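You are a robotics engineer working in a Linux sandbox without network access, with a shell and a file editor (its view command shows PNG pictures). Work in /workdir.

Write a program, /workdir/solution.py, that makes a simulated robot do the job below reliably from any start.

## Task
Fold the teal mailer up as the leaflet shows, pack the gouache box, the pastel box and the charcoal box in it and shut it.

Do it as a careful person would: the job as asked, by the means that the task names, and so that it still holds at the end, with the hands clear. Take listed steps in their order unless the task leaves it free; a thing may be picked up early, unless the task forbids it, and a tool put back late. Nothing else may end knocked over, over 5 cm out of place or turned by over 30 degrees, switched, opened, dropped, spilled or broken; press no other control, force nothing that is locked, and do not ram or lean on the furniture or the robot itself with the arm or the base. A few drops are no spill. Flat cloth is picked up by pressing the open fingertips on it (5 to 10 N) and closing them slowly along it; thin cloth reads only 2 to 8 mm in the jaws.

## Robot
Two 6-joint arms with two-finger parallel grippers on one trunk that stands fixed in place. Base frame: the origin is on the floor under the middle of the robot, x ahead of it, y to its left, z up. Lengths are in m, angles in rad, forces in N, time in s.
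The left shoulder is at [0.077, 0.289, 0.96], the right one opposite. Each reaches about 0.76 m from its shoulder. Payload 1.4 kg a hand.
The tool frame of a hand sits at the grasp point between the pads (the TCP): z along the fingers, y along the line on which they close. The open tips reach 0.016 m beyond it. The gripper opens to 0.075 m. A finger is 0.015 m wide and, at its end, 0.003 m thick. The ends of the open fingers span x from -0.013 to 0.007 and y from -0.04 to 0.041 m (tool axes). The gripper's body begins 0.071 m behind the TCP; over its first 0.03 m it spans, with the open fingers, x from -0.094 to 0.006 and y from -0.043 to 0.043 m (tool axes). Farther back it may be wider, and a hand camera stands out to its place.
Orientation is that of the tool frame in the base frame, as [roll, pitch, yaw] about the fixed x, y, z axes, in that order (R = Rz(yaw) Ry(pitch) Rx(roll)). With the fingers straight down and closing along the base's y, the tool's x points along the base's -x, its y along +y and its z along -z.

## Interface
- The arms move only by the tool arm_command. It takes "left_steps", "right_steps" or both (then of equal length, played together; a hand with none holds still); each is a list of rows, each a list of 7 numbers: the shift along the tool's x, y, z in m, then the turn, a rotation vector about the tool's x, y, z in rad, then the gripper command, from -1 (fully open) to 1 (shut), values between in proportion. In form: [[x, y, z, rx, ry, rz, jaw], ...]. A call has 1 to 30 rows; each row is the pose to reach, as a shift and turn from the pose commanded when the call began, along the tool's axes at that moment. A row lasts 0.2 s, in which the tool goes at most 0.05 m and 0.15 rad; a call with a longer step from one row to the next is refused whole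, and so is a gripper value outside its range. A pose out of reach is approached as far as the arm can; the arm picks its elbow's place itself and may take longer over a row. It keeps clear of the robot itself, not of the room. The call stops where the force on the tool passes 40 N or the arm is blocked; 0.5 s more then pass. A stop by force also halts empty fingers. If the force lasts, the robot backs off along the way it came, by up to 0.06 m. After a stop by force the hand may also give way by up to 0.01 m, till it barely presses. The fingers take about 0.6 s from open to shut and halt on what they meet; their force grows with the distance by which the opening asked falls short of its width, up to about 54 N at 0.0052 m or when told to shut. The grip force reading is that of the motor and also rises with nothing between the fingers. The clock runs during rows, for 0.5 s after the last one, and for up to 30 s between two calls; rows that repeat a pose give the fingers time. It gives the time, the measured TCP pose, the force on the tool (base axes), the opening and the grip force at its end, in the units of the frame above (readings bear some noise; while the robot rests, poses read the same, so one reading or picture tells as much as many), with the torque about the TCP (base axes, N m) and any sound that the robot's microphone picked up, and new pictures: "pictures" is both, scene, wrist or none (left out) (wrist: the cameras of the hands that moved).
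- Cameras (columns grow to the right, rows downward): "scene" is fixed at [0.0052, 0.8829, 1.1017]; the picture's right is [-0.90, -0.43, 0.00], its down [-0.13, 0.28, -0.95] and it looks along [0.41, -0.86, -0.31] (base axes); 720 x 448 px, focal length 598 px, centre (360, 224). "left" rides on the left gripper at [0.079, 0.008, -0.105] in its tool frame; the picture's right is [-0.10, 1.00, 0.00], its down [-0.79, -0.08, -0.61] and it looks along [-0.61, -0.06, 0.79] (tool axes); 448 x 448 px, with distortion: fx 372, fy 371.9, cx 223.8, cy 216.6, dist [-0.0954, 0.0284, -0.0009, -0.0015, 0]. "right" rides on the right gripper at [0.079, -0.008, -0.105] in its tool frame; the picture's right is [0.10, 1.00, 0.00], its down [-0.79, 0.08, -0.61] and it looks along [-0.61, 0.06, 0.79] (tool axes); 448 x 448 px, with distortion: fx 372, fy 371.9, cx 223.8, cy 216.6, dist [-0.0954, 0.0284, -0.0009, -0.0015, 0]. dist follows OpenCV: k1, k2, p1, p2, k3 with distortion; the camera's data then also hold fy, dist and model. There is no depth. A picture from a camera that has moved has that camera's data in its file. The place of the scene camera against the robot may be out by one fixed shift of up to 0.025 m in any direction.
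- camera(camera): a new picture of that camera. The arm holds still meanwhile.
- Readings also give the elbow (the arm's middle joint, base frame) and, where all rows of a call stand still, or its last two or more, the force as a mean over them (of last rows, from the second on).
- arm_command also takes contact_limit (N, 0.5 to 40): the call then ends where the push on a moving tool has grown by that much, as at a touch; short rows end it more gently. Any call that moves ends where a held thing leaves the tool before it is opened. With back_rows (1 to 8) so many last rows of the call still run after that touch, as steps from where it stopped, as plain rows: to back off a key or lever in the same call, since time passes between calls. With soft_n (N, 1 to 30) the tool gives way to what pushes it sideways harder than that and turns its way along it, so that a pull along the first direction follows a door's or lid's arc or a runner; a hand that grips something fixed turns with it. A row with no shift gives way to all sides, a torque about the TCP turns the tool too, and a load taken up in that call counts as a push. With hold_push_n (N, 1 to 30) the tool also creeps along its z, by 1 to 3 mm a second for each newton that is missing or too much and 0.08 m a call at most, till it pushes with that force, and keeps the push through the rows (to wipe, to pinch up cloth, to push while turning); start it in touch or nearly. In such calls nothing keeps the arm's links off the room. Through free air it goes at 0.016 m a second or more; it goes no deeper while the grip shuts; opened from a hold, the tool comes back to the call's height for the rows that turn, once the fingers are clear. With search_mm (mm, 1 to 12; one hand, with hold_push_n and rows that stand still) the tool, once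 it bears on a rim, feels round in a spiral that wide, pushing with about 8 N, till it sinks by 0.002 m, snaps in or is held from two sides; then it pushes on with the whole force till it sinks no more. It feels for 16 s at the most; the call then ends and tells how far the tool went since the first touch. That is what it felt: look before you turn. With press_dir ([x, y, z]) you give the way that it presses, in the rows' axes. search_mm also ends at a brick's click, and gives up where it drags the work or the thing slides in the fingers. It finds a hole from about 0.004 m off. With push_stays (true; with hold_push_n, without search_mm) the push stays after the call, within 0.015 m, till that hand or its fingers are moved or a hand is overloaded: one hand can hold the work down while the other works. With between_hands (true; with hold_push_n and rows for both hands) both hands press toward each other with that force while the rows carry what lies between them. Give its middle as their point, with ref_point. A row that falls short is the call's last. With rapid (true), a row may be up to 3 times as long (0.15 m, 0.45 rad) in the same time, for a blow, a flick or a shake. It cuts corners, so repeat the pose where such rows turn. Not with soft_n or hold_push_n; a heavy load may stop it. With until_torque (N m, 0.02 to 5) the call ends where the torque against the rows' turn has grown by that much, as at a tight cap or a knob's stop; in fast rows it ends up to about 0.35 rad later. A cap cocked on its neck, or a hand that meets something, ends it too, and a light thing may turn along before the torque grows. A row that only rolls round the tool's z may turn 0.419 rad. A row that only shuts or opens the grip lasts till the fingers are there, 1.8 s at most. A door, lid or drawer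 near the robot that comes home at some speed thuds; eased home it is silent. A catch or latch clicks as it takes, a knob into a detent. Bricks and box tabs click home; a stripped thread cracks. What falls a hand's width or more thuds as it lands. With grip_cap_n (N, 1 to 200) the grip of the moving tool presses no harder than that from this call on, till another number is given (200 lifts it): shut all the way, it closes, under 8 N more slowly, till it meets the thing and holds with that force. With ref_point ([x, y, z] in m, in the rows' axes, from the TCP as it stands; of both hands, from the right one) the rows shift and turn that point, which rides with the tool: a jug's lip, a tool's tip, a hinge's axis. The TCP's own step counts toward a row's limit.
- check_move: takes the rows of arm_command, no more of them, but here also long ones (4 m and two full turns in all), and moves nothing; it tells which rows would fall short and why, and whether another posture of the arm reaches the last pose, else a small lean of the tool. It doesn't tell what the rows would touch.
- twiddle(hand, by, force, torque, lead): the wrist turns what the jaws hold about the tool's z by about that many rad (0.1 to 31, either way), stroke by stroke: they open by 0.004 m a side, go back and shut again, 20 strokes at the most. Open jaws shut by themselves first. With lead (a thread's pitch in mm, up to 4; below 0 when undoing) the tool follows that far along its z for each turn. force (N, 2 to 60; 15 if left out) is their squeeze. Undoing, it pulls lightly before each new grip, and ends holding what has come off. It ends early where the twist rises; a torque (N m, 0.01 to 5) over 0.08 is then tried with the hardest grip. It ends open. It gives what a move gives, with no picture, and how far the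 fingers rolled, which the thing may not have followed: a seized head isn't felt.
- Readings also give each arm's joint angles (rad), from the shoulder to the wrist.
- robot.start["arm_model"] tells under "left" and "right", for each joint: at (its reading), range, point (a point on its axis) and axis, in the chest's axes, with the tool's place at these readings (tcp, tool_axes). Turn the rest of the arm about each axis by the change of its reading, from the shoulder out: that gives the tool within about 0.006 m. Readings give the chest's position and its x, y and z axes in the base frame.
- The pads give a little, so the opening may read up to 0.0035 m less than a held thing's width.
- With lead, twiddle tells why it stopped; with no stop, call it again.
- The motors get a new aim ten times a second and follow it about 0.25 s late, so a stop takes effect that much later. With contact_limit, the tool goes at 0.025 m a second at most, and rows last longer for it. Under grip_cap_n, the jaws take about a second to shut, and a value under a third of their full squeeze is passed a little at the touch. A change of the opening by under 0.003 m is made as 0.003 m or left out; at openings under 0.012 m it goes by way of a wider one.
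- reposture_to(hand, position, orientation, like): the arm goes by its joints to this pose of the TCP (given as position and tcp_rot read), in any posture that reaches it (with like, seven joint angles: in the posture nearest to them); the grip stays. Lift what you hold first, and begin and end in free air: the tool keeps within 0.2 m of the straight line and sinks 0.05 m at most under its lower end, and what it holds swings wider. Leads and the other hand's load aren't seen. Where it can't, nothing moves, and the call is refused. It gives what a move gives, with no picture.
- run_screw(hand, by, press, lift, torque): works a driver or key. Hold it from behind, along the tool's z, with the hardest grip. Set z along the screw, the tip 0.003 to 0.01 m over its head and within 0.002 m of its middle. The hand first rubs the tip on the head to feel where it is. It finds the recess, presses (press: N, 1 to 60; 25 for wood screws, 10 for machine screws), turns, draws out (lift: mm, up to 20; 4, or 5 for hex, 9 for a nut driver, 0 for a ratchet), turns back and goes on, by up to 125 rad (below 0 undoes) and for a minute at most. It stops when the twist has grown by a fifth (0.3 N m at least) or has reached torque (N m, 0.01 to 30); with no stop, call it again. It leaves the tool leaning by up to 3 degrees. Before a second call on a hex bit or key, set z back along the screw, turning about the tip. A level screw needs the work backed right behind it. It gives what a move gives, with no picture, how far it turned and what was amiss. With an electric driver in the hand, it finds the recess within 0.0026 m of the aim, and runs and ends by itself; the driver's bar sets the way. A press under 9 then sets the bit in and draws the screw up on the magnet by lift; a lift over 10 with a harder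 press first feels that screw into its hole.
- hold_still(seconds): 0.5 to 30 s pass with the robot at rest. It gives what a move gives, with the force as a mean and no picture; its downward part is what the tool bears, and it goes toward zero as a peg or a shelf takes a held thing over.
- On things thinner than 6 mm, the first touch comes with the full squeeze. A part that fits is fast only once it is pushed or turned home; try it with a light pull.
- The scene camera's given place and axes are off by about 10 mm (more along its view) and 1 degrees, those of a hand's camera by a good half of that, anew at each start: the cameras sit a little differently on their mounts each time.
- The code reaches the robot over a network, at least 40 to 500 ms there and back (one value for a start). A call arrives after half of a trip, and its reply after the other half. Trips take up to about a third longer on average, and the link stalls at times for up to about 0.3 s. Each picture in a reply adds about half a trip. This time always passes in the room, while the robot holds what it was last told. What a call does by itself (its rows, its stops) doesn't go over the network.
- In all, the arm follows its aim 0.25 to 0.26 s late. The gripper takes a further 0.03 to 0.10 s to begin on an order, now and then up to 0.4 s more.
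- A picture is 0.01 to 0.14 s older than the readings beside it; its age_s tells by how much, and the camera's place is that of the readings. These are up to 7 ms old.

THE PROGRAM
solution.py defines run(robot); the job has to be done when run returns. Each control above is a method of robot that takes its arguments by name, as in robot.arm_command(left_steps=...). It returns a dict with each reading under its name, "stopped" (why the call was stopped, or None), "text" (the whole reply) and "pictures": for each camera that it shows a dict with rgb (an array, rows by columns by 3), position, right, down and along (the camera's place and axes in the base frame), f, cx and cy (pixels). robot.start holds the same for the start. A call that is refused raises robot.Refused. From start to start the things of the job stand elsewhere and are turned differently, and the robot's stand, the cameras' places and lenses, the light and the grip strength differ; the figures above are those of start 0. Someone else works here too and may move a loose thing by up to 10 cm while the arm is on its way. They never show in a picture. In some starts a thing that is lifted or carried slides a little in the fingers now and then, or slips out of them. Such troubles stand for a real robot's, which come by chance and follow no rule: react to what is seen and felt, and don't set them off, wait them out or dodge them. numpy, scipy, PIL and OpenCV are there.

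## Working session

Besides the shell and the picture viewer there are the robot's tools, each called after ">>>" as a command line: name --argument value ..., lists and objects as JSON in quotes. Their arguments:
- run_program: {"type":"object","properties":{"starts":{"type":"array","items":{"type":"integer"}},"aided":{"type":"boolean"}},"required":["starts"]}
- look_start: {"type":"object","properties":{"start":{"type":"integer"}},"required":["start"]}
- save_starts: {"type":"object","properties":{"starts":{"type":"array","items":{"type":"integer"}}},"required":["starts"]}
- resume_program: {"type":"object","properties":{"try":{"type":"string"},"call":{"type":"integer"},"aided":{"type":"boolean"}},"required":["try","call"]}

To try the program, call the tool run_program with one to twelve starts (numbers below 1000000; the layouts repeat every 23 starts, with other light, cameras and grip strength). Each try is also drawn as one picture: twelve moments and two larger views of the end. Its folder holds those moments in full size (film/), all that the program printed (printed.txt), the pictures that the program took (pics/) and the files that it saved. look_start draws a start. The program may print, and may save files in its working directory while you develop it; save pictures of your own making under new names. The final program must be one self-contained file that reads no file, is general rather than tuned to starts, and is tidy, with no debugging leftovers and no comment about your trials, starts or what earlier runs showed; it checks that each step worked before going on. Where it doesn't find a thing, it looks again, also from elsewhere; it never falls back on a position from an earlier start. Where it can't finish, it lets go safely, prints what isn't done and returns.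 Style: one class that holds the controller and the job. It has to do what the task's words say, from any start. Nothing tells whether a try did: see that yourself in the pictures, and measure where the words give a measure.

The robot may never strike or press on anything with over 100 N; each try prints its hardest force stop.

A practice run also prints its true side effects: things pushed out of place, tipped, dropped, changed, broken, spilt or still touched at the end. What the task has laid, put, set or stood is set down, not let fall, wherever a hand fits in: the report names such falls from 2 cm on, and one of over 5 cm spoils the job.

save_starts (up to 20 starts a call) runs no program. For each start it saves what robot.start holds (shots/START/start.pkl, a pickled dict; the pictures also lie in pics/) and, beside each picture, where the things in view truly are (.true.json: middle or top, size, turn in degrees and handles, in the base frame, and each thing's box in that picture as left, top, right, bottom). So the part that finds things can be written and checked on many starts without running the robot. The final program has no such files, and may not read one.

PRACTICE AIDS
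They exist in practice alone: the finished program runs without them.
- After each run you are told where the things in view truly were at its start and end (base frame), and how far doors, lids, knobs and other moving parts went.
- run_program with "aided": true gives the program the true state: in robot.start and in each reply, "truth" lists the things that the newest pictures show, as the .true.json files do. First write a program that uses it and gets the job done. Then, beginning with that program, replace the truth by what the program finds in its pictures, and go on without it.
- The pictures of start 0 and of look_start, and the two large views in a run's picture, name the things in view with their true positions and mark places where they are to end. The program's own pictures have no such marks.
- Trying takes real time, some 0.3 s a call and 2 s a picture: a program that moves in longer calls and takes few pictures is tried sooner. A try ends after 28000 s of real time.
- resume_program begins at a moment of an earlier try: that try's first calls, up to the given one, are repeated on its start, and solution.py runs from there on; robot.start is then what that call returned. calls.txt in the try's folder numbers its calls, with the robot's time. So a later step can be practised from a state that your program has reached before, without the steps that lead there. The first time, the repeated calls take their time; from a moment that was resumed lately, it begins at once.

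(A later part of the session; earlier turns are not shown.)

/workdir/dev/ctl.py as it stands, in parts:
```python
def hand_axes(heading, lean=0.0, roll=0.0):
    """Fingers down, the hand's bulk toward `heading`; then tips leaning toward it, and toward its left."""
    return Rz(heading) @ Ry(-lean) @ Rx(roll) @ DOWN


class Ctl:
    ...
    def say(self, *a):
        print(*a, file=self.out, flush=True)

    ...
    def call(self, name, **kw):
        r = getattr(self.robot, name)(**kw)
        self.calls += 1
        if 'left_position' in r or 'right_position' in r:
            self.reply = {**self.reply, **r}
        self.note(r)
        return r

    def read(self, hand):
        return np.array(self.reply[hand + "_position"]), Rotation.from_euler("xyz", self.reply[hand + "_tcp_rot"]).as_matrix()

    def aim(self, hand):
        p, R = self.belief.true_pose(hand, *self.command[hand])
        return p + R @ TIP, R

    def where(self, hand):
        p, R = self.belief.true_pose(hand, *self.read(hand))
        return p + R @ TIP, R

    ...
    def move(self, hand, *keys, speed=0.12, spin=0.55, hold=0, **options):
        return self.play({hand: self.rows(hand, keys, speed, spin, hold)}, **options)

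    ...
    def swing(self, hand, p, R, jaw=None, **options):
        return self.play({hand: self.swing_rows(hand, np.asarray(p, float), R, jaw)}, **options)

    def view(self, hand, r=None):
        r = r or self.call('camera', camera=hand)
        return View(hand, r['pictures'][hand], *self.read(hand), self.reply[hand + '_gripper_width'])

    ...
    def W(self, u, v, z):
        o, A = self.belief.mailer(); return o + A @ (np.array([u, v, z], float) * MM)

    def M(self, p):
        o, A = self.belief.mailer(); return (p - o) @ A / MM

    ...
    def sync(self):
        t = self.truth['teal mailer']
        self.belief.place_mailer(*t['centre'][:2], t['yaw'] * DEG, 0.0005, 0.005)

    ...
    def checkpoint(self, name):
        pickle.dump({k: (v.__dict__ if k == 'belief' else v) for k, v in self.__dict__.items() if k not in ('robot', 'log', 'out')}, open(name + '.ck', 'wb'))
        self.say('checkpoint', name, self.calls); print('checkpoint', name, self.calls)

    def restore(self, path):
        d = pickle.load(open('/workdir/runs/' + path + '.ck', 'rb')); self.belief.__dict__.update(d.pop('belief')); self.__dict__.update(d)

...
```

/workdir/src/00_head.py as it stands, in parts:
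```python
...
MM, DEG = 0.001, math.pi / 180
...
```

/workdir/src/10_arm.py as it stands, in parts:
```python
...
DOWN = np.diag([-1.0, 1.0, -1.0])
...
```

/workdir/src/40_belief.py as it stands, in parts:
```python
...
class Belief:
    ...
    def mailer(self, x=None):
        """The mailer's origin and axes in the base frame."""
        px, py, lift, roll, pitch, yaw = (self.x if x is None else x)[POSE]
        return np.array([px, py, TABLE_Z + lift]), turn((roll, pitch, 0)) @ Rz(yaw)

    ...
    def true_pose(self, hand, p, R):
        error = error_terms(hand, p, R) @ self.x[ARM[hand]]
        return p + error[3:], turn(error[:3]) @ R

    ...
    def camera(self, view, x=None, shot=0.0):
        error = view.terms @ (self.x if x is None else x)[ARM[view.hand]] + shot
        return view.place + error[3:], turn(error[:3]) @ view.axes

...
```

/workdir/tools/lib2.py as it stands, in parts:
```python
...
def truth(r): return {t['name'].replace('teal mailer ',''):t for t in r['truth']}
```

View /workdir/view/a.png

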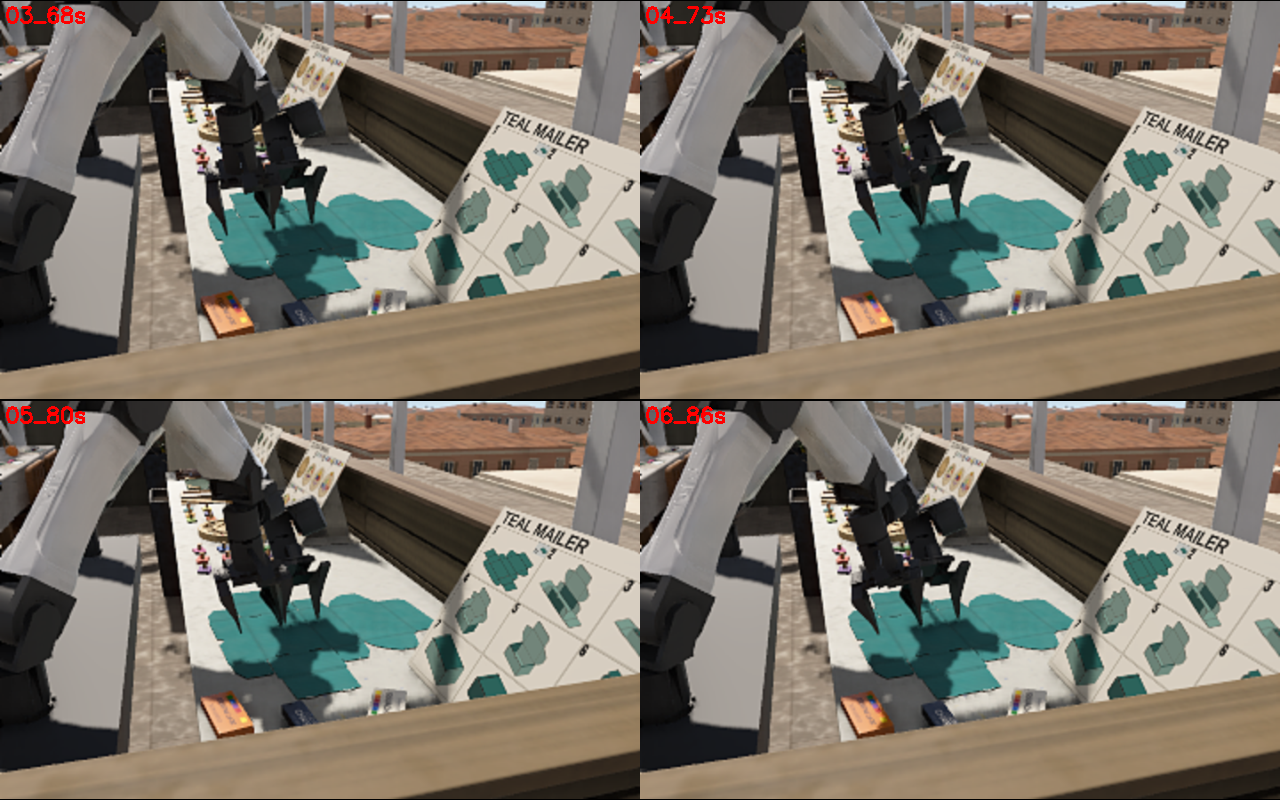

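```bash
cd /workdir && cat > dev/e9.py <<'E'
def ang(c, n): return c.truth[n]['now']
def exp(c):
    c.restore('006_start1/cal')
    c.swing('left', [0.3, 0.3, 0.9], DOWN)
    h = 'right'; vv = c.belief.mailer()[1][:, 1]
    def key(v, z, roll, w, jaw):   # inner pad at v, z
        A = c.A(180, 10, roll); y = A[:, 1] * np.sign(A[:, 1] @ vv)
        return (c.W(40, v, z) - y * w / 2, A, jaw)
    def show(tag):
        p, R = c.where(h); y = R[:, 1] * np.sign(R[:, 1] @ vv); w = c.reply[h + '_gripper_width']
        c.show(f'{tag} in{c.M(p + y * w / 2).round(1)} out{c.M(p - y * w / 2).round(1)} g{c.reply[h + "_grasp_force"]}', h)
    c.swing(h, *key(-52, 40, -1, .075, -1))
    c.move(h, key(-52, 10, -1, .075, -1), hold=1); show('over')
    c.move(h, key(-52, -14, -1, .075, -1), speed=0.03, hold=1); show('press')
    c.move(h, key(-54, -14, -1, .072, 1), hold=6, grip_cap_n=5, pictures='wrist'); show('grip')
    for a in (4, 8, 14, 22, 32, 44):
        c.move(h, key(-54, -14, a, .072, 1), spin=0.25, pictures='wrist' if a in (14, 44) else 'none'); show(f'a{a}')
    c.checkpoint('a')
    c.move(h, key(-54, -14, 44, .072, -1), hold=3); show('open')
    c.move(h, key(-64, 8, 20, .075, -1)); show('back')
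    c.call('hold_still', seconds=10); show('wait')
E
./mk dev/e9.py
```

```text
(no output)
```

>>> resume_program --try "006_start1" --call 27 --aided true

```text
start 1: the program ran to its end; ended at 80 s after 11 calls; force stops 0; side effects: gift box front is still touched; picture: runs/013_start1/film.png
truly, at the start (base frame, m): teal mailer middle [0.419, 0.068, 0.741], turned -85.0 degrees; gouache box middle [0.509, -0.245, 0.748], turned -118.0 degrees; teal mailer inside top [0.423, 0.069, 0.743], turned -85.0 degrees; pastel box middle [0.284, -0.202, 0.748], turned 100.0 degrees; charcoal box middle [0.386, -0.265, 0.748], turned -82.0 degrees; teal mailer front wall middle [0.328, 0.06, 0.741], turned to 0.0 degrees (shut 90.0, open 0.0); teal mailer right inner wall middle [0.439, -0.136, 0.741], turned to 0.0 degrees (shut 90.0, open 0.0); teal mailer right front ear middle [0.34, -0.061, 0.741], turned to -0.0 degrees (shut 90.0, open 0.0); teal mailer right wall top middle [0.435, -0.1, 0.741], turned to 0.0 degrees (shut 90.0, open 0.0); teal mailer left front ear middle [0.317, 0.18, 0.741], turned to -0.0 degrees (shut 90.0, open 0.0); teal mailer right outer wall middle [0.432, -0.063, 0.741], turned to -0.0 degrees (shut 90.0, open 0.0); teal mailer left outer wall middle [0.407, 0.2, 0.741], turned to -0.0 degrees (shut 90.0, open 0.0); teal mailer right back ear middle [0.522, -0.044, 0.741], turned to 0.0 degrees (shut 90.0, open 0.0); teal mailer left wall top middle [0.404, 0.236, 0.741], turned to 0.0 degrees (shut 90.0, open 0.0); teal mailer back wall middle [0.512, 0.077, 0.741], turned to -0.0 degrees (shut 90.0, open 0.0); leaflet middle [0.694, -0.328, 0.873], turned -90.0 degrees
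truly, at the end (base frame, m): teal mailer middle [0.437, 0.075, 0.742], turned -85.0 degrees; gouache box middle [0.509, -0.245, 0.748], turned -118.0 degrees; teal mailer inside top [0.441, 0.075, 0.743], turned -85.0 degrees; pastel box middle [0.284, -0.202, 0.748], turned 100.0 degrees; charcoal box middle [0.386, -0.265, 0.748], turned -82.0 degrees; teal mailer front wall middle [0.345, 0.067, 0.741], turned to 0.0 degrees (shut 90.0, open 0.0); teal mailer right front ear middle [0.357, -0.054, 0.742], turned to 0.1 degrees (shut 90.0, open 0.0); teal mailer right outer wall middle [0.449, -0.056, 0.742], turned to 0.0 degrees (shut 90.0, open 0.0); teal mailer right wall top middle [0.453, -0.093, 0.742], turned to -0.0 degrees (shut 90.0, open 0.0); teal mailer left front ear middle [0.335, 0.188, 0.742], turned to 0.1 degrees (shut 90.0, open 0.0); teal mailer back wall middle [0.529, 0.084, 0.742], turned to -0.0 degrees (shut 90.0, open 0.0); teal mailer right inner wall middle [0.456, -0.129, 0.742], turned to -0.0 degrees (shut 90.0, open 0.0); teal mailer left outer wall middle [0.425, 0.207, 0.742], turned to 0.0 degrees (shut 90.0, open 0.0); teal mailer right back ear middle [0.539, -0.037, 0.742], turned to 0.0 degrees (shut 90.0, open 0.0); teal mailer left inner wall middle [0.418, 0.279, 0.742], turned to -0.0 degrees (shut 90.0, open 0.0); teal mailer left wall top middle [0.422, 0.243, 0.742], turned to -0.0 degrees (shut 90.0, open 0.0)
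truly, parts that move: teal mailer front wall turns from 90 (shut) to 0 (open) degrees: 0 at the start, -0.1 to 0 on the way, 0 at the end; teal mailer right inner wall turns from 90 (shut) to 0 (open) degrees: 0 at the start, 0 to 0 on the way, -0 at the end; teal mailer right front ear turns from 90 (shut) to 0 (open) degrees: -0 at the start, -0 to 0.1 on the way, 0.1 at the end; teal mailer right wall top turns from 90 (shut) to 0 (open) degrees: 0 at the start, 0 to 0 on the way, -0 at the end; teal mailer left front ear turns from 90 (shut) to 0 (open) degrees: -0 at the start, -0 to 0.1 on the way, 0.1 at the end; teal mailer right outer wall turns from 90 (shut) to 0 (open) degrees: -0 at the start, -0 to -0 on the way, 0 at the end; teal mailer left outer wall turns from 90 (shut) to 0 (open) degrees: -0 at the start, -0 to -0 on the way, 0 at the end; teal mailer right back ear turns from 90 (shut) to 0 (open) degrees: 0 at the start, 0 to 0 on the way, 0 at the end
EXC
```

```bash
cd /workdir && cat $(ls -d runs/* | tail -1)/log.txt
```

```text
over in[ 38.8 -51.4  12.5] out[  38.3 -126.4   11.1] g0.0 #31 t64 r aim[ 39.9 -89.5   9.4] is[ 38.5 -88.9  11.8] F[ 2. -1.  1.] w75.0 | box[-0.  0.  1.] -0 tilt0 
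press in[ 38.7 -51.1   3.2] out[  38.3 -126.     1.7] g0.0 #32 t65 r aim[ 39.9 -89.5 -14.6] is[ 38.5 -88.5   2.5] F[ 2. -1.  7.] w75.0 | box[-0.  0.  2.] -0 tilt0 
grip in[ 33.9 -90.6   2.1] out[ 33.9 -90.6   2.1] g24.5 #33 t72 r aim[ 39.9 -90.  -14.6] is[ 33.9 -90.6   2.1] F[-0. -0.  7.] w0.0 | box[-2. 10.  1.] 1 tilt0 
a4 in[ 33.8 -90.5   2.6] out[ 33.8 -90.5   2.6] g24.6 #34 t74 r aim[ 40.4 -89.9 -11.5] is[ 33.8 -90.5   2.6] F[-5.  3.  5.] w0.0 | box[-2. 10.  1.] 1 tilt0 
a8 in[ 33.7 -90.6   2.4] out[ 33.7 -90.6   2.4] g24.6 #35 t75 r aim[ 40.9 -89.6  -9.1] is[ 33.7 -90.6   2.4] F[ 1. -3.  5.] w0.0 | box[-2. 10.  1.] 1 tilt0 
a14 in[ 34.2 -90.8   3.3] out[ 34.2 -90.8   3.3] g24.8 #36 t76 r aim[ 41.5 -88.9  -5.4] is[ 34.2 -90.8   3.3] F[ 1. -3.  4.] w0.0 | box[-2. 10.  1.] 1 tilt0 
a22 in[ 37.9 -88.9   4.4] out[ 37.9 -88.9   4.4] g25.0 #37 t78 r aim[ 42.3 -87.4  -0.7] is[ 37.9 -88.9   4.4] F[ 2. -4.  2.] w0.0 | box[-0. 10.  1.] 1 tilt0 
a32 in[ 30.  -73.3   6.3] out[ 30.  -73.3   6.3] g25.0 #38 t80 r aim[ 43.3 -84.5   4.8] is[ 30.  -73.3   6.3] F[ 0. -0.  0.] w0.0 | box[-5. 19.  2.] -0 tilt0 
Traceback (most recent call last):
  File "solution.py", line 625, in run
    try: exp(c)
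         ~~~^^^
  File "solution.py", line 615, in exp
    c.move(h, key(-54, -14, a, .072, 1), spin=0.25, pictures='wrist' if a in (14, 44) else 'none'); show(f'a{a}')
    ~~~~~~^^^^^^^^^^^^^^^^^^^^^^^^^^^^^^^^^^^^^^^^^^^^^^^^^^^^^^^^^^^^^^^^^^^^^^^^^^^^^^^^^^^^^^^^
  File "solution.py", line 517, in move
    return self.play({hand: self.rows(hand, keys, speed, spin, hold)}, **options)
           ~~~~~~~~~^^^^^^^^^^^^^^^^^^^^^^^^^^^^^^^^^^^^^^^^^^^^^^^^^^^^^^^^^^^^^
  File "solution.py", line 480, in play
    raise RuntimeError(f'{h} out of reach row {np.argmin(m)} of {len(m)} {solve_arm(h, *poses[h][int(np.argmin(m))][:2])}')
RuntimeError: right out of reach row 4 of 5 (array([ 0.724,  1.582, -1.331,  0.299,  0.561,  1.181]), -0.36349529413981063)
```

```bash
cd /workdir && sed -i 's/key(-52, 40, -1,/key(-56, 40, -2.8,/; s/key(-52, 10, -1,/key(-56, 10, -2.8,/; s/key(-52, -14, -1,/key(-56, -14, -2.8,/; s/key(-54, -14, -1, .072/key(-56, -14, -2.8, .072/; s/key(-54, -14, a/key(-56, -14, a/; s/(4, 8, 14, 22, 32, 44)/(1, 5, 10, 16, 24, 32)/; s/key(-54, -14, 44/key(-56, -14, 32/; s/a in (14, 44)/a in (10, 32)/' dev/e9.py && ./mk dev/e9.py
```

```text
(no output)
```

>>> resume_program --try "006_start1" --call 27 --aided true

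```text
start 1: the program ran to its end; ended at 91 s after 15 calls; force stops 0; side effects: gift box front is still touched; picture: runs/014_start1/film.png
truly, at the start (base frame, m): teal mailer middle [0.419, 0.068, 0.741], turned -85.0 degrees; gouache box middle [0.509, -0.245, 0.748], turned -118.0 degrees; teal mailer inside top [0.423, 0.069, 0.743], turned -85.0 degrees; pastel box middle [0.284, -0.202, 0.748], turned 100.0 degrees; charcoal box middle [0.386, -0.265, 0.748], turned -82.0 degrees; teal mailer front wall middle [0.328, 0.06, 0.741], turned to 0.0 degrees (shut 90.0, open 0.0); teal mailer right inner wall middle [0.439, -0.136, 0.741], turned to 0.0 degrees (shut 90.0, open 0.0); teal mailer right front ear middle [0.34, -0.061, 0.741], turned to -0.0 degrees (shut 90.0, open 0.0); teal mailer right wall top middle [0.435, -0.1, 0.741], turned to 0.0 degrees (shut 90.0, open 0.0); teal mailer left front ear middle [0.317, 0.18, 0.741], turned to -0.0 degrees (shut 90.0, open 0.0); teal mailer right outer wall middle [0.432, -0.063, 0.741], turned to -0.0 degrees (shut 90.0, open 0.0); teal mailer left outer wall middle [0.407, 0.2, 0.741], turned to -0.0 degrees (shut 90.0, open 0.0); teal mailer right back ear middle [0.522, -0.044, 0.741], turned to 0.0 degrees (shut 90.0, open 0.0); teal mailer left wall top middle [0.404, 0.236, 0.741], turned to 0.0 degrees (shut 90.0, open 0.0); teal mailer back wall middle [0.512, 0.077, 0.741], turned to -0.0 degrees (shut 90.0, open 0.0); leaflet middle [0.694, -0.328, 0.873], turned -90.0 degrees
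truly, at the end (base frame, m): teal mailer middle [0.441, 0.076, 0.742], turned -85.0 degrees; gouache box middle [0.509, -0.245, 0.748], turned -118.0 degrees; teal mailer inside top [0.445, 0.076, 0.743], turned -85.0 degrees; pastel box middle [0.284, -0.202, 0.748], turned 100.0 degrees; charcoal box middle [0.386, -0.265, 0.748], turned -82.0 degrees; teal mailer front wall middle [0.349, 0.068, 0.741], turned to 0.0 degrees (shut 90.0, open 0.0); teal mailer right front ear middle [0.36, -0.052, 0.742], turned to 0.4 degrees (shut 90.0, open 0.0); teal mailer right outer wall middle [0.452, -0.056, 0.742], turned to 0.0 degrees (shut 90.0, open 0.0); teal mailer right wall top middle [0.455, -0.092, 0.742], turned to 0.0 degrees (shut 90.0, open 0.0); teal mailer left front ear middle [0.341, 0.189, 0.742], turned to 0.5 degrees (shut 90.0, open 0.0); teal mailer right inner wall middle [0.458, -0.129, 0.742], turned to 0.0 degrees (shut 90.0, open 0.0); teal mailer back wall middle [0.534, 0.083, 0.742], turned to -0.0 degrees (shut 90.0, open 0.0); teal mailer right back ear middle [0.542, -0.038, 0.742], turned to 0.1 degrees (shut 90.0, open 0.0); teal mailer left inner wall middle [0.425, 0.28, 0.742], turned to 0.0 degrees (shut 90.0, open 0.0); teal mailer left outer wall middle [0.431, 0.207, 0.742], turned to -0.0 degrees (shut 90.0, open 0.0); teal mailer left wall top middle [0.428, 0.244, 0.742], turned to 0.0 degrees (shut 90.0, open 0.0)
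truly, parts that move: teal mailer front wall turns from 90 (shut) to 0 (open) degrees: 0 at the start, 0 to 2.5 on the way, 0 at the end; teal mailer right inner wall turns from 90 (shut) to 0 (open) degrees: 0 at the start, 0 to 0 on the way, 0 at the end; teal mailer right front ear turns from 90 (shut) to 0 (open) degrees: -0 at the start, -0 to 0.4 on the way, 0.4 at the end; teal mailer right wall top turns from 90 (shut) to 0 (open) degrees: 0 at the start, 0 to 0 on the way, 0 at the end; teal mailer left front ear turns from 90 (shut) to 0 (open) degrees: -0 at the start, -0 to 0.5 on the way, 0.5 at the end; teal mailer right outer wall turns from 90 (shut) to 0 (open) degrees: -0 at the start, -0 to 0.1 on the way, 0 at the end; teal mailer left outer wall turns from 90 (shut) to 0 (open) degrees: -0 at the start, -0 to 0.1 on the way, -0 at the end; teal mailer right back ear turns from 90 (shut) to 0 (open) degrees: 0 at the start, 0 to 0.1 on the way, 0.1 at the end
checkpoint a 39
```

```bash
cd /workdir && cat $(ls -d runs/* | tail -1)/log.txt
```

```text
over in[ 38.3 -55.   12.6] out[  37.3 -129.9    8.9] g0.1 #31 t64 r aim[ 39.7 -93.5   8.2] is[ 37.8 -92.4  10.7] F[-0. -0.  2.] w75.0 | box[-0.  0.  1.] -0 tilt0 
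press in[ 39.3 -55.2   2.9] out[  38.3 -130.1   -0.7] g0.1 #32 t66 r aim[ 39.7 -93.5 -15.8] is[ 38.8 -92.6   1.1] F[ 2. -2.  9.] w75.0 | box[-0.  0.  1.] -0 tilt0 
grip in[ 37.8 -66.4   2.2] out[  37.2 -120.9   -0.4] g3.3 #33 t68 r aim[ 39.7 -92.  -15.7] is[ 37.5 -93.7   0.9] F[ 2. -4.  5.] w54.5 | box[-1.  5.  2.] -0 tilt0 
a1 in[ 36.9 -68.3   2.5] out[  36.6 -119.4    3. ] g3.6 #34 t70 r aim[ 40.1 -92.  -13.4] is[ 36.7 -93.8   2.8] F[ 2. -5.  7.] w51.1 | box[-0.  7.  2.] -0 tilt0 fw=2
a5 in[ 36.2 -70.    2.7] out[  36.7 -107.9    5.6] g0.1 #35 t71 r aim[ 40.5 -91.9 -10.9] is[ 36.4 -89.    4.1] F[-3.  1.  6.] w38.0 | box[-0.  6.  2.] -1 tilt0 
a10 in[ 35.6 -74.    2.7] out[ 36.2 -93.6   5.4] g0.1 #36 t72 r aim[ 41.1 -91.5  -7.8] is[ 35.9 -83.8   4.1] F[ 3. -5.  5.] w19.8 | box[-1.  4.  2.] -1 tilt0 
a16 in[ 36.5 -81.8   3.4] out[ 36.5 -81.8   3.4] g19.2 #37 t74 r aim[ 41.7 -90.6  -4.2] is[ 36.5 -81.8   3.4] F[ 1. -3.  3.] w0.0 | box[-0. -1.  1.] -1 tilt0 
a24 in[ 39.3 -86.5   4.6] out[ 39.3 -86.5   4.6] g19.5 #38 t75 r aim[ 42.5 -88.9   0.4] is[ 39.3 -86.5   4.6] F[ 4. -5.  2.] w0.0 | box[ 1. -3.  1.] -1 tilt0 
a32 in[ 32.2 -75.8   7.5] out[ 32.2 -75.8   7.5] g19.5 #39 t77 r aim[ 43.3 -86.5   4.8] is[ 32.2 -75.8   7.5] F[  7. -12.   2.] w0.0 | box[-5.  4.  1.] -1 tilt0 
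checkpoint a 39
STOP 40 None [('right hand out of reach, approached as far as the arm can', "row 1 (row 1: the arm can't take that pose from this posture; short by 0.0 m and 0.087 rad)")]
open in[ 16.8 -41.7   4.3] out[  24.4 -107.3   39.2] g0.1 #40 t79 r aim[ 20.6 -74.5  21.7] is[ 20.6 -74.5  21.7] F[-2.  1.  4.] w74.7 | box[-17.  29.   2.] -2 tilt0 
back in[ 52.9 -66.7  -4. ] out[  59.2 -137.8   18.9] g0.1 #41 t80 r aim[ 42.2 -99.2  20.6] is[  56.  -102.3    7.4] F[-6.  6.  1.] w75.0 | box[-6. 23.  2.] -0 tilt0 
wait in[ 42.5 -56.4   3.3] out[  49.8 -128.4   23.1] g0.1 #42 t91 r aim[ 42.2 -99.2  20.6] is[ 46.1 -92.4  13.2] F[-5.  6.  5.] w75.0 | box[-6. 23.  2.] -0 tilt0 
```

```bash
cd /workdir && cat > dev/e9.py <<'E'
def ang(c, n): return c.truth[n]['now']
def exp(c):
    c.restore('006_start1/cal')
    c.swing('left', [0.3, 0.3, 0.9], DOWN)
    h = 'right'; vv = c.belief.mailer()[1][:, 1]
    def key(v, z, roll, w, jaw):   # inner pad at v, z
        A = c.A(180, 25, roll); y = A[:, 1] * np.sign(A[:, 1] @ vv)
        return (c.W(40, v, z) - y * w / 2, A, jaw)
    def show(tag):
        p, R = c.where(h); y = R[:, 1] * np.sign(R[:, 1] @ vv); w = c.reply[h + '_gripper_width']
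        c.show(f'{tag} in{c.M(p + y * w / 2).round(1)} out{c.M(p - y * w / 2).round(1)} g{c.reply[h + "_grasp_force"]}', h)
    c.swing(h, *key(-55, 40, -2.8, .075, -1))
    c.move(h, key(-55, 10, -2.8, .075, -1), hold=1); show('over')
    c.move(h, key(-55, -28, -2.8, .075, -1), speed=0.03, hold=1); show('press')
    j = 1 - 2 * 70 / 75
    c.move(h, key(-57.5, -28, -2.8, .070, j), hold=3); show('near')
    c.move(h, key(-57.5, -28, -1, .070, j)); show('load')
    c.move(h, key(-57.5, -28, -1, .070, 1), hold=1, grip_cap_n=4); show('grip')
    for a in (2, 6, 11, 17, 24):
        c.move(h, key(-57.5, -28, a, .070, 1), spin=0.25, pictures='wrist' if a in (11, 24) else 'none'); show(f'a{a}')
    c.checkpoint('a')
    c.move(h, key(-57.5, -28, 24, .070, -1), hold=3); show('open')
    c.move(h, key(-60, -5, 10, .075, -1)); show('back')
    c.call('hold_still', seconds=10); show('wait')
E
./mk dev/e9.py
```

```text
(no output)
```

>>> resume_program --try "006_start1" --call 27 --aided true

```text
start 1: the program ran to its end; ended at 98 s after 16 calls; force stops 0; side effects: gift box front is still touched; picture: runs/015_start1/film.png
truly, at the start (base frame, m): teal mailer middle [0.419, 0.068, 0.741], turned -85.0 degrees; gouache box middle [0.509, -0.245, 0.748], turned -118.0 degrees; teal mailer inside top [0.423, 0.069, 0.743], turned -85.0 degrees; pastel box middle [0.284, -0.202, 0.748], turned 100.0 degrees; charcoal box middle [0.386, -0.265, 0.748], turned -82.0 degrees; teal mailer front wall middle [0.328, 0.06, 0.741], turned to 0.0 degrees (shut 90.0, open 0.0); teal mailer right inner wall middle [0.439, -0.136, 0.741], turned to 0.0 degrees (shut 90.0, open 0.0); teal mailer right front ear middle [0.34, -0.061, 0.741], turned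 to -0.0 degrees (shut 90.0, open 0.0); teal mailer right wall top middle [0.435, -0.1, 0.741], turned to 0.0 degrees (shut 90.0, open 0.0); teal mailer left front ear middle [0.317, 0.18, 0.741], turned to -0.0 degrees (shut 90.0, open 0.0); teal mailer right outer wall middle [0.432, -0.063, 0.741], turned to -0.0 degrees (shut 90.0, open 0.0); teal mailer left outer wall middle [0.407, 0.2, 0.741], turned to -0.0 degrees (shut 90.0, open 0.0); teal mailer right back ear middle [0.522, -0.044, 0.741], turned to 0.0 degrees (shut 90.0, open 0.0); teal mailer left wall top middle [0.404, 0.236, 0.741], turned to 0.0 degrees (shut 90.0, open 0.0); teal mailer back wall middle [0.512, 0.077, 0.741], turned to -0.0 degrees (shut 90.0, open 0.0); leaflet middle [0.694, -0.328, 0.873], turned -90.0 degrees
truly, at the end (base frame, m): teal mailer middle [0.416, 0.073, 0.742], turned -85.0 degrees; gouache box middle [0.509, -0.245, 0.748], turned -118.0 degrees; teal mailer inside top [0.42, 0.074, 0.743], turned -85.0 degrees; pastel box middle [0.284, -0.202, 0.748], turned 100.0 degrees; charcoal box middle [0.386, -0.265, 0.748], turned -82.0 degrees; teal mailer front wall middle [0.324, 0.065, 0.742], turned to 0.0 degrees (shut 90.0, open 0.0); teal mailer right front ear middle [0.337, -0.056, 0.742], turned to 0.1 degrees (shut 90.0, open 0.0); teal mailer right outer wall middle [0.428, -0.058, 0.742], turned to 0.1 degrees (shut 90.0, open 0.0); teal mailer right wall top middle [0.432, -0.095, 0.742], turned to -0.0 degrees (shut 90.0, open 0.0); teal mailer left front ear middle [0.314, 0.186, 0.742], turned to 0.0 degrees (shut 90.0, open 0.0); teal mailer right inner wall middle [0.435, -0.131, 0.742], turned to -0.0 degrees (shut 90.0, open 0.0); teal mailer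 back wall middle [0.508, 0.082, 0.742], turned to -0.1 degrees (shut 90.0, open 0.0); teal mailer left inner wall middle [0.397, 0.278, 0.742], turned to -0.0 degrees (shut 90.0, open 0.0); teal mailer left outer wall middle [0.404, 0.205, 0.742], turned to 0.2 degrees (shut 90.0, open 0.0); teal mailer right back ear middle [0.518, -0.039, 0.742], turned to 0.1 degrees (shut 90.0, open 0.0); teal mailer left wall top middle [0.4, 0.241, 0.742], turned to -0.0 degrees (shut 90.0, open 0.0)
truly, parts that move: teal mailer front wall turns from 90 (shut) to 0 (open) degrees: 0 at the start, 0 to 5.7 on the way, 0 at the end; teal mailer right inner wall turns from 90 (shut) to 0 (open) degrees: 0 at the start, 0 to 0 on the way, -0 at the end; teal mailer right front ear turns from 90 (shut) to 0 (open) degrees: -0 at the start, -0 to 0.1 on the way, 0.1 at the end; teal mailer right wall top turns from 90 (shut) to 0 (open) degrees: 0 at the start, 0 to 0 on the way, -0 at the end; teal mailer left front ear turns from 90 (shut) to 0 (open) degrees: -0 at the start, -0 to -0 on the way, 0 at the end; teal mailer right outer wall turns from 90 (shut) to 0 (open) degrees: -0 at the start, -0 to 0.2 on the way, 0.1 at the end; teal mailer left outer wall turns from 90 (shut) to 0 (open) degrees: -0 at the start, -0 to 0.4 on the way, 0.2 at the end; teal mailer right back ear turns from 90 (shut) to 0 (open) degrees: 0 at the start, 0 to 0.1 on the way, 0.1 at the end
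checkpoint a 40
```

```bash
cd /workdir && cat $(ls -d runs/* | tail -1)/log.txt
```

```text
over in[ 39.9 -53.3  12.8] out[  37.8 -128.2    9.1] g0.1 #31 t64 r aim[ 39.2 -92.5   8.3] is[ 38.9 -90.7  10.9] F[-4.  3. -1.] w75.0 | box[-0.  0.  1.] -0 tilt0 
press in[ 39.  -54.7   0.7] out[  37.1 -129.7   -1.8] g0.0 #32 t66 r aim[ 39.2 -92.5 -29.7] is[ 38.1 -92.2  -0.6] F[ 7. -6. 19.] w75.0 | box[-0.  0.  1.] -0 tilt0 
near in[ 38.5 -56.6   0.7] out[  36.7 -127.2   -1.9] g4.6 #33 t68 r aim[ 39.3 -92.5 -29.5] is[ 37.6 -91.9  -0.6] F[ 7. -4. 19.] w70.6 | box[-0.  0.  2.] -0 tilt0 
load in[ 36.3 -53.6   0.4] out[  34.7 -123.7   -1.6] g0.8 #34 t69 r aim[ 39.7 -92.5 -28.6] is[ 35.5 -88.6  -0.6] F[ 4. -6. 16.] w70.2 | box[-4.  4.  2.] -0 tilt0 
grip in[ 34.3 -52.7   0.3] out[  33.  -120.6   -1.8] g3.8 #35 t75 r aim[ 39.7 -92.5 -28.6] is[ 33.7 -86.7  -0.8] F[ 4. -5. 15.] w67.9 | box[-5.  7.  2.] -0 tilt0 
a2 in[ 32.6 -52.    0.6] out[  32.2 -118.     1.2] g8.5 #36 t77 r aim[ 40.5 -92.5 -26.9] is[ 32.4 -85.    0.9] F[ 3. -5. 14.] w66.0 | box[-6.  9.  2.] 1 tilt0 fw=2
a6 in[ 31.4 -51.8   0.9] out[  32.6 -117.1    5.5] g5.0 #37 t78 r aim[ 41.5 -92.3 -24.7] is[ 32.  -84.4   3.2] F[ 3. -4. 13.] w65.5 | box[-7. 10.  1.] 1 tilt0 fw=6
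a11 in[ 29.  -56.1   1.7] out[ 31.7 -90.3   5.5] g0.1 #38 t80 r aim[ 42.8 -91.9 -21.9] is[ 30.4 -73.2   3.6] F[ 4. -3. 10.] w34.5 | box[-7.  8.  2.] 1 tilt0 
a17 in[ 26.  -62.1   2.5] out[ 27.5 -72.6   4.4] g0.6 #39 t82 r aim[ 44.3 -91.  -18.7] is[ 26.8 -67.3   3.5] F[-1. -1.  3.] w10.8 | box[-8.  5.  2.] -0 tilt0 
a24 in[ 29.1 -70.2   3.1] out[ 29.1 -70.2   3.1] g16.5 #40 t83 r aim[ 46.  -89.5 -15.1] is[ 29.1 -70.2   3.1] F[ 0. -0.  7.] w0.0 | box[-5. -4.  2.] -0 tilt0 
checkpoint a 40
open in[ 31.1 -65.8   1.8] out[  43.7 -132.2   32.5] g0.1 #41 t85 r aim[ 46.  -89.5 -15.1] is[ 37.4 -99.   17.2] F[ 0. -0. 11.] w74.3 | box[-5. -3.  2.] -0 tilt0 
back in[ 32.3 -66.    3.3] out[  38.7 -139.2   17. ] g0.0 #42 t87 r aim[ 42.8 -96.9   0.9] is[  35.5 -102.6   10.2] F[-2.  2.  3.] w74.7 | box[-5. -3.  2.] -0 tilt0 
wait in[ 32.3 -66.    3.2] out[  38.7 -139.2   16.9] g0.0 #43 t98 r aim[ 42.8 -96.9   0.9] is[  35.5 -102.6   10.1] F[-1.  1.  5.] w74.7 | box[-5. -3.  2.] -0 tilt0 
```

```bash
cd /workdir && cat >> dev/ctl.py <<'E'

    def key(self, finger, uvz, A, w, jaw=None):
        """pose with the tip of a finger (+1 left of heading, -1 right) at uvz"""
        A = self.A(*A) if len(np.shape(A)) == 1 else A
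        return (self.W(*uvz) - finger * A[:, 1] * (w / 2 + 1) * MM, A, 1 - 2 * w / 75 if jaw is None else jaw)

    def tips(self, tag, h):
        p, R = self.where(h); y = R[:, 1] * (self.reply[h + '_gripper_width'] / 2 + MM)
        self.show(f'{tag} L{self.M(p + y).round(1)} R{self.M(p - y).round(1)} w{self.reply[h + "_gripper_width"] * 1000:.1f} F{(np.array(self.reply[h + "_ft_force"]) @ self.belief.mailer()[1]).round(0)}')

    def press(self, h, u, v, A, depth=20, jaw=-1):
        A = self.A(*A)
        self.swing(h, self.W(u, v, 60), A, jaw=jaw)
        self.move(h, self.W(u, v, 12))
        self.move(h, self.W(u, v, -depth), speed=0.03, hold=1); self.show('hold', h)
E
cat > dev/e10.py <<'E'
def exp(c):
    c.restore('006_start1/cal')
    c.swing('left', *c.key(-1, (-250, 25, 70), (172, -22, 0), 50))
    c.press('right', -20, 0, (180, 30, 0), 16); c.sync()
    h = 'left'; w = 50
    c.move(h, c.key(-1, (-245, 10, 8), (170, -22, -4), w)); c.tips('over', h)
    c.move(h, c.key(-1, (-243, 10, -2), (170, -22, -4), w), c.key(-1, (-227, 10, -1), (170, -22, -4), w), speed=0.03, hold=1); c.tips('in', h)
    c.move(h, c.key(-1, (-227, 10, 10), (170, -22, -8), w), speed=0.03); c.tips('up', h)
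    c.move(h, c.key(-1, (-226, 10, 19), (170, -22, -18), w), speed=0.03, pictures='wrist'); c.tips('up', h)
    c.move(h, c.key(-1, (-226, 10, 19), (195, -22, -18), w), speed=0.03, pictures='wrist'); c.tips('yaw', h)
    c.move(h, c.key(1, (-222, -35, 2), (205, -22, -30), w), speed=0.03, pictures='wrist'); c.tips('B', h)
    c.checkpoint('a')
    c.move(h, c.key(1, (-222, -25, 2), (180, -22, -50), w), c.key(1, (-222, -10, 2), (135, -15, -55), w), speed=0.03, pictures='wrist'); c.tips('conv', h)
    c.move(h, c.key(1, (-215, 0, 4), (90, 0, -55), w), speed=0.03, pictures='wrist'); c.tips('conv', h)
    c.checkpoint('b')
E
./mk dev/e10.py
```

```text
(no output)
```

>>> resume_program --try "006_start1" --call 27 --aided true

```text
start 1: the program ran to its end; ended at 81 s after 13 calls; force stops 2, the hardest at 40 N; side effects: none; picture: runs/016_start1/film.png
truly, at the start (base frame, m): teal mailer middle [0.419, 0.068, 0.741], turned -85.0 degrees; gouache box middle [0.509, -0.245, 0.748], turned -118.0 degrees; teal mailer inside top [0.423, 0.069, 0.743], turned -85.0 degrees; pastel box middle [0.284, -0.202, 0.748], turned 100.0 degrees; charcoal box middle [0.386, -0.265, 0.748], turned -82.0 degrees; teal mailer front wall middle [0.328, 0.06, 0.741], turned to 0.0 degrees (shut 90.0, open 0.0); teal mailer right inner wall middle [0.439, -0.136, 0.741], turned to 0.0 degrees (shut 90.0, open 0.0); teal mailer right front ear middle [0.34, -0.061, 0.741], turned to -0.0 degrees (shut 90.0, open 0.0); teal mailer right wall top middle [0.435, -0.1, 0.741], turned to 0.0 degrees (shut 90.0, open 0.0); teal mailer left front ear middle [0.317, 0.18, 0.741], turned to -0.0 degrees (shut 90.0, open 0.0); teal mailer right outer wall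 middle [0.432, -0.063, 0.741], turned to -0.0 degrees (shut 90.0, open 0.0); teal mailer left outer wall middle [0.407, 0.2, 0.741], turned to -0.0 degrees (shut 90.0, open 0.0); teal mailer right back ear middle [0.522, -0.044, 0.741], turned to 0.0 degrees (shut 90.0, open 0.0); teal mailer left wall top middle [0.404, 0.236, 0.741], turned to 0.0 degrees (shut 90.0, open 0.0); teal mailer back wall middle [0.512, 0.077, 0.741], turned to -0.0 degrees (shut 90.0, open 0.0); leaflet middle [0.694, -0.328, 0.873], turned -90.0 degrees
truly, at the end (base frame, m): teal mailer middle [0.422, 0.063, 0.742], turned -86.0 degrees; gouache box middle [0.509, -0.245, 0.748], turned -118.0 degrees; teal mailer inside top [0.426, 0.064, 0.743], turned -86.0 degrees; pastel box middle [0.284, -0.202, 0.748], turned 100.0 degrees; charcoal box middle [0.386, -0.265, 0.748], turned -82.0 degrees; teal mailer left inner wall middle [0.407, 0.268, 0.742], turned to -0.1 degrees (shut 90.0, open 0.0); teal mailer left wall top middle [0.409, 0.232, 0.742], turned to -0.0 degrees (shut 90.0, open 0.0); teal mailer back wall middle [0.515, 0.07, 0.742], turned to -0.0 degrees (shut 90.0, open 0.0); teal mailer front wall middle [0.33, 0.057, 0.742], turned to 0.1 degrees (shut 90.0, open 0.0); teal mailer left outer wall middle [0.412, 0.195, 0.742], turned to 0.1 degrees (shut 90.0, open 0.0); teal mailer left front ear middle [0.322, 0.178, 0.742], turned to 0.0 degrees (shut 90.0, open 0.0); teal mailer left back ear middle [0.504, 0.191, 0.742], turned to 0.0 degrees (shut 90.0, open 0.0); teal mailer right outer wall middle [0.432, -0.068, 0.742], turned to 0.0 degrees (shut 90.0, open 0.0); teal mailer right back ear middle [0.522, -0.051, 0.742], turned to 0.0 degrees (shut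 90.0, open 0.0); teal mailer right front ear middle [0.34, -0.064, 0.742], turned to 0.0 degrees (shut 90.0, open 0.0); teal mailer lid middle [0.605, 0.077, 0.742], turned to 0.0 degrees (shut 90.0, open 0.0)
truly, parts that move: teal mailer front wall turns from 90 (shut) to 0 (open) degrees: 0 at the start, 0 to 0.1 on the way, 0.1 at the end; teal mailer right inner wall turns from 90 (shut) to 0 (open) degrees: 0 at the start, 0 to 0 on the way, 0 at the end; teal mailer right front ear turns from 90 (shut) to 0 (open) degrees: -0 at the start, -0 to -0 on the way, 0 at the end; teal mailer right wall top turns from 90 (shut) to 0 (open) degrees: 0 at the start, 0 to 0 on the way, 0 at the end; teal mailer left front ear turns from 90 (shut) to 0 (open) degrees: -0 at the start, -0 to -0 on the way, 0 at the end; teal mailer right outer wall turns from 90 (shut) to 0 (open) degrees: -0 at the start, -0 to -0 on the way, 0 at the end; teal mailer left outer wall turns from 90 (shut) to 0 (open) degrees: -0 at the start, -0 to 0.1 on the way, 0.1 at the end; teal mailer right back ear turns from 90 (shut) to 0 (open) degrees: 0 at the start, 0 to 0 on the way, 0 at the end
checkpoint a 38
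checkpoint b 40
```

```bash
cd /workdir && cat $(ls -d runs/* | tail -1)/log.txt
```

```text
hold #32 t68 r aim[-20.  -0. -16.] is[-21.6   0.8   2.3] F[ 4. -4.  7.] w75.0 | box[-0.  0.  1.] -0 tilt0 
over L[-253.1  -39.9    5.8] R[-245.3   11.3    9.4] w49.9 F[1. 0. 2.] #33 t70 | box[0. 0. 1.] 0 tilt0 
in L[-249.5  -37.6    4.5] R[-242.2   13.8    8. ] w50.1 F[-8.  1.  8.] #34 t72 | box[0. 0. 1.] 0 tilt0 
up L[-242.9  -35.9    5.1] R[-236.8   15.1   12.4] w49.9 F[-3. -1.  4.] #35 t73 | box[0. 0. 1.] 0 tilt0 
up L[-235.7  -34.6    5.8] R[-233.2   14.8   21.6] w49.9 F[-2. -0.  2.] #36 t74 | box[0. 0. 1.] 0 tilt0 
yaw L[-225.1  -24.4    7.1] R[-244.5   20.5   24.3] w49.9 F[-7. -2.  6.] #37 t76 | box[5. 3. 2.] -1 tilt0 
B L[-226.8  -24.6    9.3] R[-254.8   10.6   35.2] w49.9 F[ 0.  0. -4.] #38 t78 | box[5. 3. 1.] -1 tilt0 
checkpoint a 38
STOP 39 stopped in row 8 (left hand): the force on the tool passed its limit at 40 N (the readings are from after the stop); the commanded pose is now the measured one []
conv L[-211.8  -34.9   21.9] R[-226.5   -1.9   59.2] w49.9 F[-0. -1.  2.] #39 t80 | box[5. 3. 2.] -1 tilt0 
STOP 40 stopped in row 3 (left hand): the force on the tool passed its limit at 40 N (the readings are from after the stop); the commanded pose is now the measured one []
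conv L[-207.7  -43.4   21.2] R[-218.1   -9.2   58.8] w49.9 F[-0.  0.  2.] #40 t81 | box[5. 3. 2.] -1 tilt0 
checkpoint b 40
```

```bash
cd /workdir && cat > dev/e11.py <<'E'
def exp(c):
    c.restore('006_start1/cal')
    c.swing('left', [0.36, 0.19, 0.86], hand_axes(-90 * DEG, 46 * DEG), jaw=-1)
    out = []
    for hd, jaw in ((0, -1), (90, -1), (90, 1), (-80, -1), (45, -1)):
        try:
            c.swing('right', [0.34, -0.06 if hd != -80 else -0.12, 0.83], hand_axes(hd * DEG), jaw=jaw, )
            c.move('right', c.aim('right')[0], hold=3)
            v = c.view('left')
            out.append((v, c.belief.camera(v), c.belief.true_pose('right', *c.read('right')), c.read('right'), c.reply['right_gripper_width']))
        except Exception as e: c.say(hd, str(e)[:200])
    pickle.dump([(v.rgb, v.focal, v.centre, v.dist, *rest) for v, *rest in out], open('hand.pkl', 'wb'))
    # support function
    h = 'right'; c.swing('left', [0.3, 0.3, 0.9], DOWN)
    for lean, roll, jaw in ((0,0,1),(6,0,1),(15,0,1),(35,0,1),(-6,0,1),(-14,0,1),(-24,0,1),(0,30,1),(0,55,1),(0,55,-1),(0,70,-1),(0,68,1)):
        A = hand_axes(80 * DEG, lean * DEG, -roll * DEG); o = A[:, 1] * ((1 - jaw) / 2 * 0.0375)
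        P = np.array([0.43, -0.20, 0.74]) if lean >= 0 and 0 else c.W(120, 0, 3)
        try:
            c.swing(h, P + [0, 0, .05] - o, A, jaw=jaw)
            c.move(h, P + [0, 0, .03] - o, P + [0, 0, -.012] - o, speed=0.03, contact_limit=5)
            p, R = c.where(h); c.say(lean, roll, jaw, ((p + R[:, 1] * ((1 - jaw) / 2 * 0.0375) - P) * 1000).round(1), c.reply[h + '_ft_force'])
            c.move(h, p + [0, 0, .04])
        except Exception as e: c.say(lean, roll, str(e)[:200])
E
./mk dev/e11.py
```

```text
(no output)
```

>>> resume_program --try "006_start1" --call 27 --aided true

```text
start 1: the program ran to its end; ended at 142 s after 53 calls; force stops 0; side effects: none; picture: runs/017_start1/film.png
truly, at the start (base frame, m): teal mailer middle [0.419, 0.068, 0.741], turned -85.0 degrees; gouache box middle [0.509, -0.245, 0.748], turned -118.0 degrees; teal mailer inside top [0.423, 0.069, 0.743], turned -85.0 degrees; pastel box middle [0.284, -0.202, 0.748], turned 100.0 degrees; charcoal box middle [0.386, -0.265, 0.748], turned -82.0 degrees; teal mailer front wall middle [0.328, 0.06, 0.741], turned to 0.0 degrees (shut 90.0, open 0.0); teal mailer right inner wall middle [0.439, -0.136, 0.741], turned to 0.0 degrees (shut 90.0, open 0.0); teal mailer right front ear middle [0.34, -0.061, 0.741], turned to -0.0 degrees (shut 90.0, open 0.0); teal mailer right wall top middle [0.435, -0.1, 0.741], turned to 0.0 degrees (shut 90.0, open 0.0); teal mailer left front ear middle [0.317, 0.18, 0.741], turned to -0.0 degrees (shut 90.0, open 0.0); teal mailer right outer wall middle [0.432, -0.063, 0.741], turned to -0.0 degrees (shut 90.0, open 0.0); teal mailer left outer wall middle [0.407, 0.2, 0.741], turned to -0.0 degrees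 (shut 90.0, open 0.0); teal mailer right back ear middle [0.522, -0.044, 0.741], turned to 0.0 degrees (shut 90.0, open 0.0); teal mailer left wall top middle [0.404, 0.236, 0.741], turned to 0.0 degrees (shut 90.0, open 0.0); teal mailer back wall middle [0.512, 0.077, 0.741], turned to -0.0 degrees (shut 90.0, open 0.0); leaflet middle [0.694, -0.328, 0.873], turned -90.0 degrees
truly, at the end (base frame, m): teal mailer middle [0.419, 0.068, 0.741], turned -85.0 degrees; gouache box middle [0.509, -0.245, 0.748], turned -118.0 degrees; teal mailer inside top [0.423, 0.069, 0.743], turned -85.0 degrees; pastel box middle [0.284, -0.202, 0.748], turned 100.0 degrees; charcoal box middle [0.386, -0.265, 0.748], turned -82.0 degrees; teal mailer right outer wall middle [0.432, -0.063, 0.741], turned to -0.0 degrees (shut 90.0, open 0.0); teal mailer right wall top middle [0.435, -0.1, 0.741], turned to 0.0 degrees (shut 90.0, open 0.0); teal mailer right front ear middle [0.34, -0.061, 0.741], turned to -0.0 degrees (shut 90.0, open 0.0); teal mailer right inner wall middle [0.439, -0.136, 0.741], turned to 0.0 degrees (shut 90.0, open 0.0); teal mailer right back ear middle [0.522, -0.044, 0.741], turned to 0.0 degrees (shut 90.0, open 0.0); teal mailer front wall middle [0.328, 0.06, 0.741], turned to 0.0 degrees (shut 90.0, open 0.0); teal mailer back wall middle [0.512, 0.077, 0.741], turned to -0.0 degrees (shut 90.0, open 0.0); teal mailer left inner wall middle [0.4, 0.272, 0.741], turned to 0.0 degrees (shut 90.0, open 0.0); teal mailer left front ear middle [0.317, 0.18, 0.741], turned to -0.0 degrees (shut 90.0, open 0.0); teal mailer right lid wing middle [0.613, -0.026, 0.741], turned to 0.0 degrees (shut 90.0, open 0.0); teal mailer left outer wall middle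 [0.407, 0.2, 0.741], turned to -0.0 degrees (shut 90.0, open 0.0)
truly, parts that move: teal mailer front wall turns from 90 (shut) to 0 (open) degrees: 0 at the start, 0 to 0 on the way, 0 at the end; teal mailer right inner wall turns from 90 (shut) to 0 (open) degrees: 0 at the start, 0 to 0 on the way, 0 at the end; teal mailer right front ear turns from 90 (shut) to 0 (open) degrees: -0 at the start, -0 to -0 on the way, -0 at the end; teal mailer right wall top turns from 90 (shut) to 0 (open) degrees: 0 at the start, 0 to 0 on the way, 0 at the end; teal mailer left front ear turns from 90 (shut) to 0 (open) degrees: -0 at the start, -0 to -0 on the way, -0 at the end; teal mailer right outer wall turns from 90 (shut) to 0 (open) degrees: -0 at the start, -0 to -0 on the way, -0 at the end; teal mailer left outer wall turns from 90 (shut) to 0 (open) degrees: -0 at the start, -0 to -0 on the way, -0 at the end; teal mailer right back ear turns from 90 (shut) to 0 (open) degrees: 0 at the start, 0 to 0 on the way, 0 at the end
```

```bash
cd /workdir && R=$(ls -d runs/* | tail -1); grep -v STOP $R/log.txt; grep STOP $R/log.txt | head -2; cat > tools/hand1.py <<'E'
import pickle,sys,cv2,numpy as np
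D=pickle.load(open(sys.argv[1]+'/hand.pkl','rb'))
tiles=[]
for k,(rgb,f,cc,dist,(e,E),(p,R),rd,w) in enumerate(D[:4]):
    # rectify onto the tool plane that faces the camera
    d=(e-p)@R; ax=0 if abs(d[1])>abs(d[0]) else 1
    S=2.2; a=np.arange(-130,130,1/S); z=np.arange(-230,30,1/S)
    Aa,Z=np.meshgrid(a,z); P=np.zeros(Aa.shape+(3,)); P[...,ax]=Aa/1000; P[...,2]=Z/1000
    if ax==0: P[...,1]=np.sign(d[1])*w/2
    L=((P@R.T+p)-e)@E; x=L[...,0]/L[...,2]; y=L[...,1]/L[...,2]; r=x*x+y*y; g=1+dist[0]*r+dist[1]*r*r
    im=cv2.remap(rgb,(x*g*f[0]+cc[0]).astype(np.float32),(y*g*f[1]+cc[1]).astype(np.float32),cv2.INTER_CUBIC)
    im=(255*(im/255.)**0.55).astype(np.uint8)
    for t in range(-120,130,20):
        cv2.line(im,(int((t+130)*S),0),(int((t+130)*S),6),(255,0,0)); cv2.putText(im,str(t),(int((t+130)*S)-12,18),0,.35,(255,0,0))
        for u in range(-220,30,20): cv2.circle(im,(int((t+130)*S),int((u+230)*S)),1,(255,255,0) if t and u else (255,0,0),-1)
    for u in range(-220,30,20): cv2.putText(im,str(u),(0,int((u+230)*S)+4),0,.35,(255,0,0))
    print(k,ax,(d*1000).round(0),w); tiles.append(im)
while len(tiles)<4: tiles.append(tiles[0]*0)
cv2.imwrite('view/a.png',np.vstack([np.hstack(tiles[:2]),np.hstack(tiles[2:])])[...,::-1])
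E
python3 tools/hand1.py $R
```

```text
0 0 1 [ 0.4  1.2 19.6] [6.1, 6.4, -1.4]
6 0 1 [0.2 0.  5.3] [0.7, 0.8, 0.3]
15 0 1 [-0.3 -0.4 45.9] [0.1, 0.5, 0.2]
35 0 1 [ 1.1 -0.1 16. ] [-1.1, 0.2, -0.2]
-6 0 1 [-0.3 -0.7 16.5] [1.6, 1.6, -0.9]
-14 0 1 [ 0.4  0.2 49.1] [-7.4, -6.0, 1.5]
-14 0 right out of reach row 1 of 2 (array([ 0.728,  1.209, -1.041, -0.029, -0.127,  0.655]), np.float64(-0.005725904149109201))
-24 0 right out of reach row 1 of 2 (array([ 0.76 ,  1.473, -1.331,  0.147, -0.223,  0.589]), np.float64(-0.18238921012342066))
0 30 1 [-0.3 -1.  44.3] [0.1, 0.1, 0.0]
0 55 1 [ 0.1  0.1 50.9] [0.6, -0.2, -0.2]
0 55 -1 [-1.   1.5 20.7] [0.7, 1.6, -0.6]
0 70 -1 [ 0.1 -0.3 45.3] [0.9, -0.3, -1.9]
0 68 1 [ 1.1 -1.6 49.7] [-0.8, 1.2, -0.2]
STOP 50 stopped in row 8 (right hand): the force on the tool changed by as much as was asked; the commanded pose now lies on the row's line, as far along as the tool got []
STOP 53 stopped in row 11 (right hand): the force on the tool changed by as much as was asked; the commanded pose now lies on the row's line, as far along as the tool got []
0 0 [-21. 373. -31.] 0.075
1 1 [-368.  -25.  -35.] 0.075
2 1 [-368.  -24.  -33.] 0.0
3 1 [429. 101. -34.] 0.0747
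```

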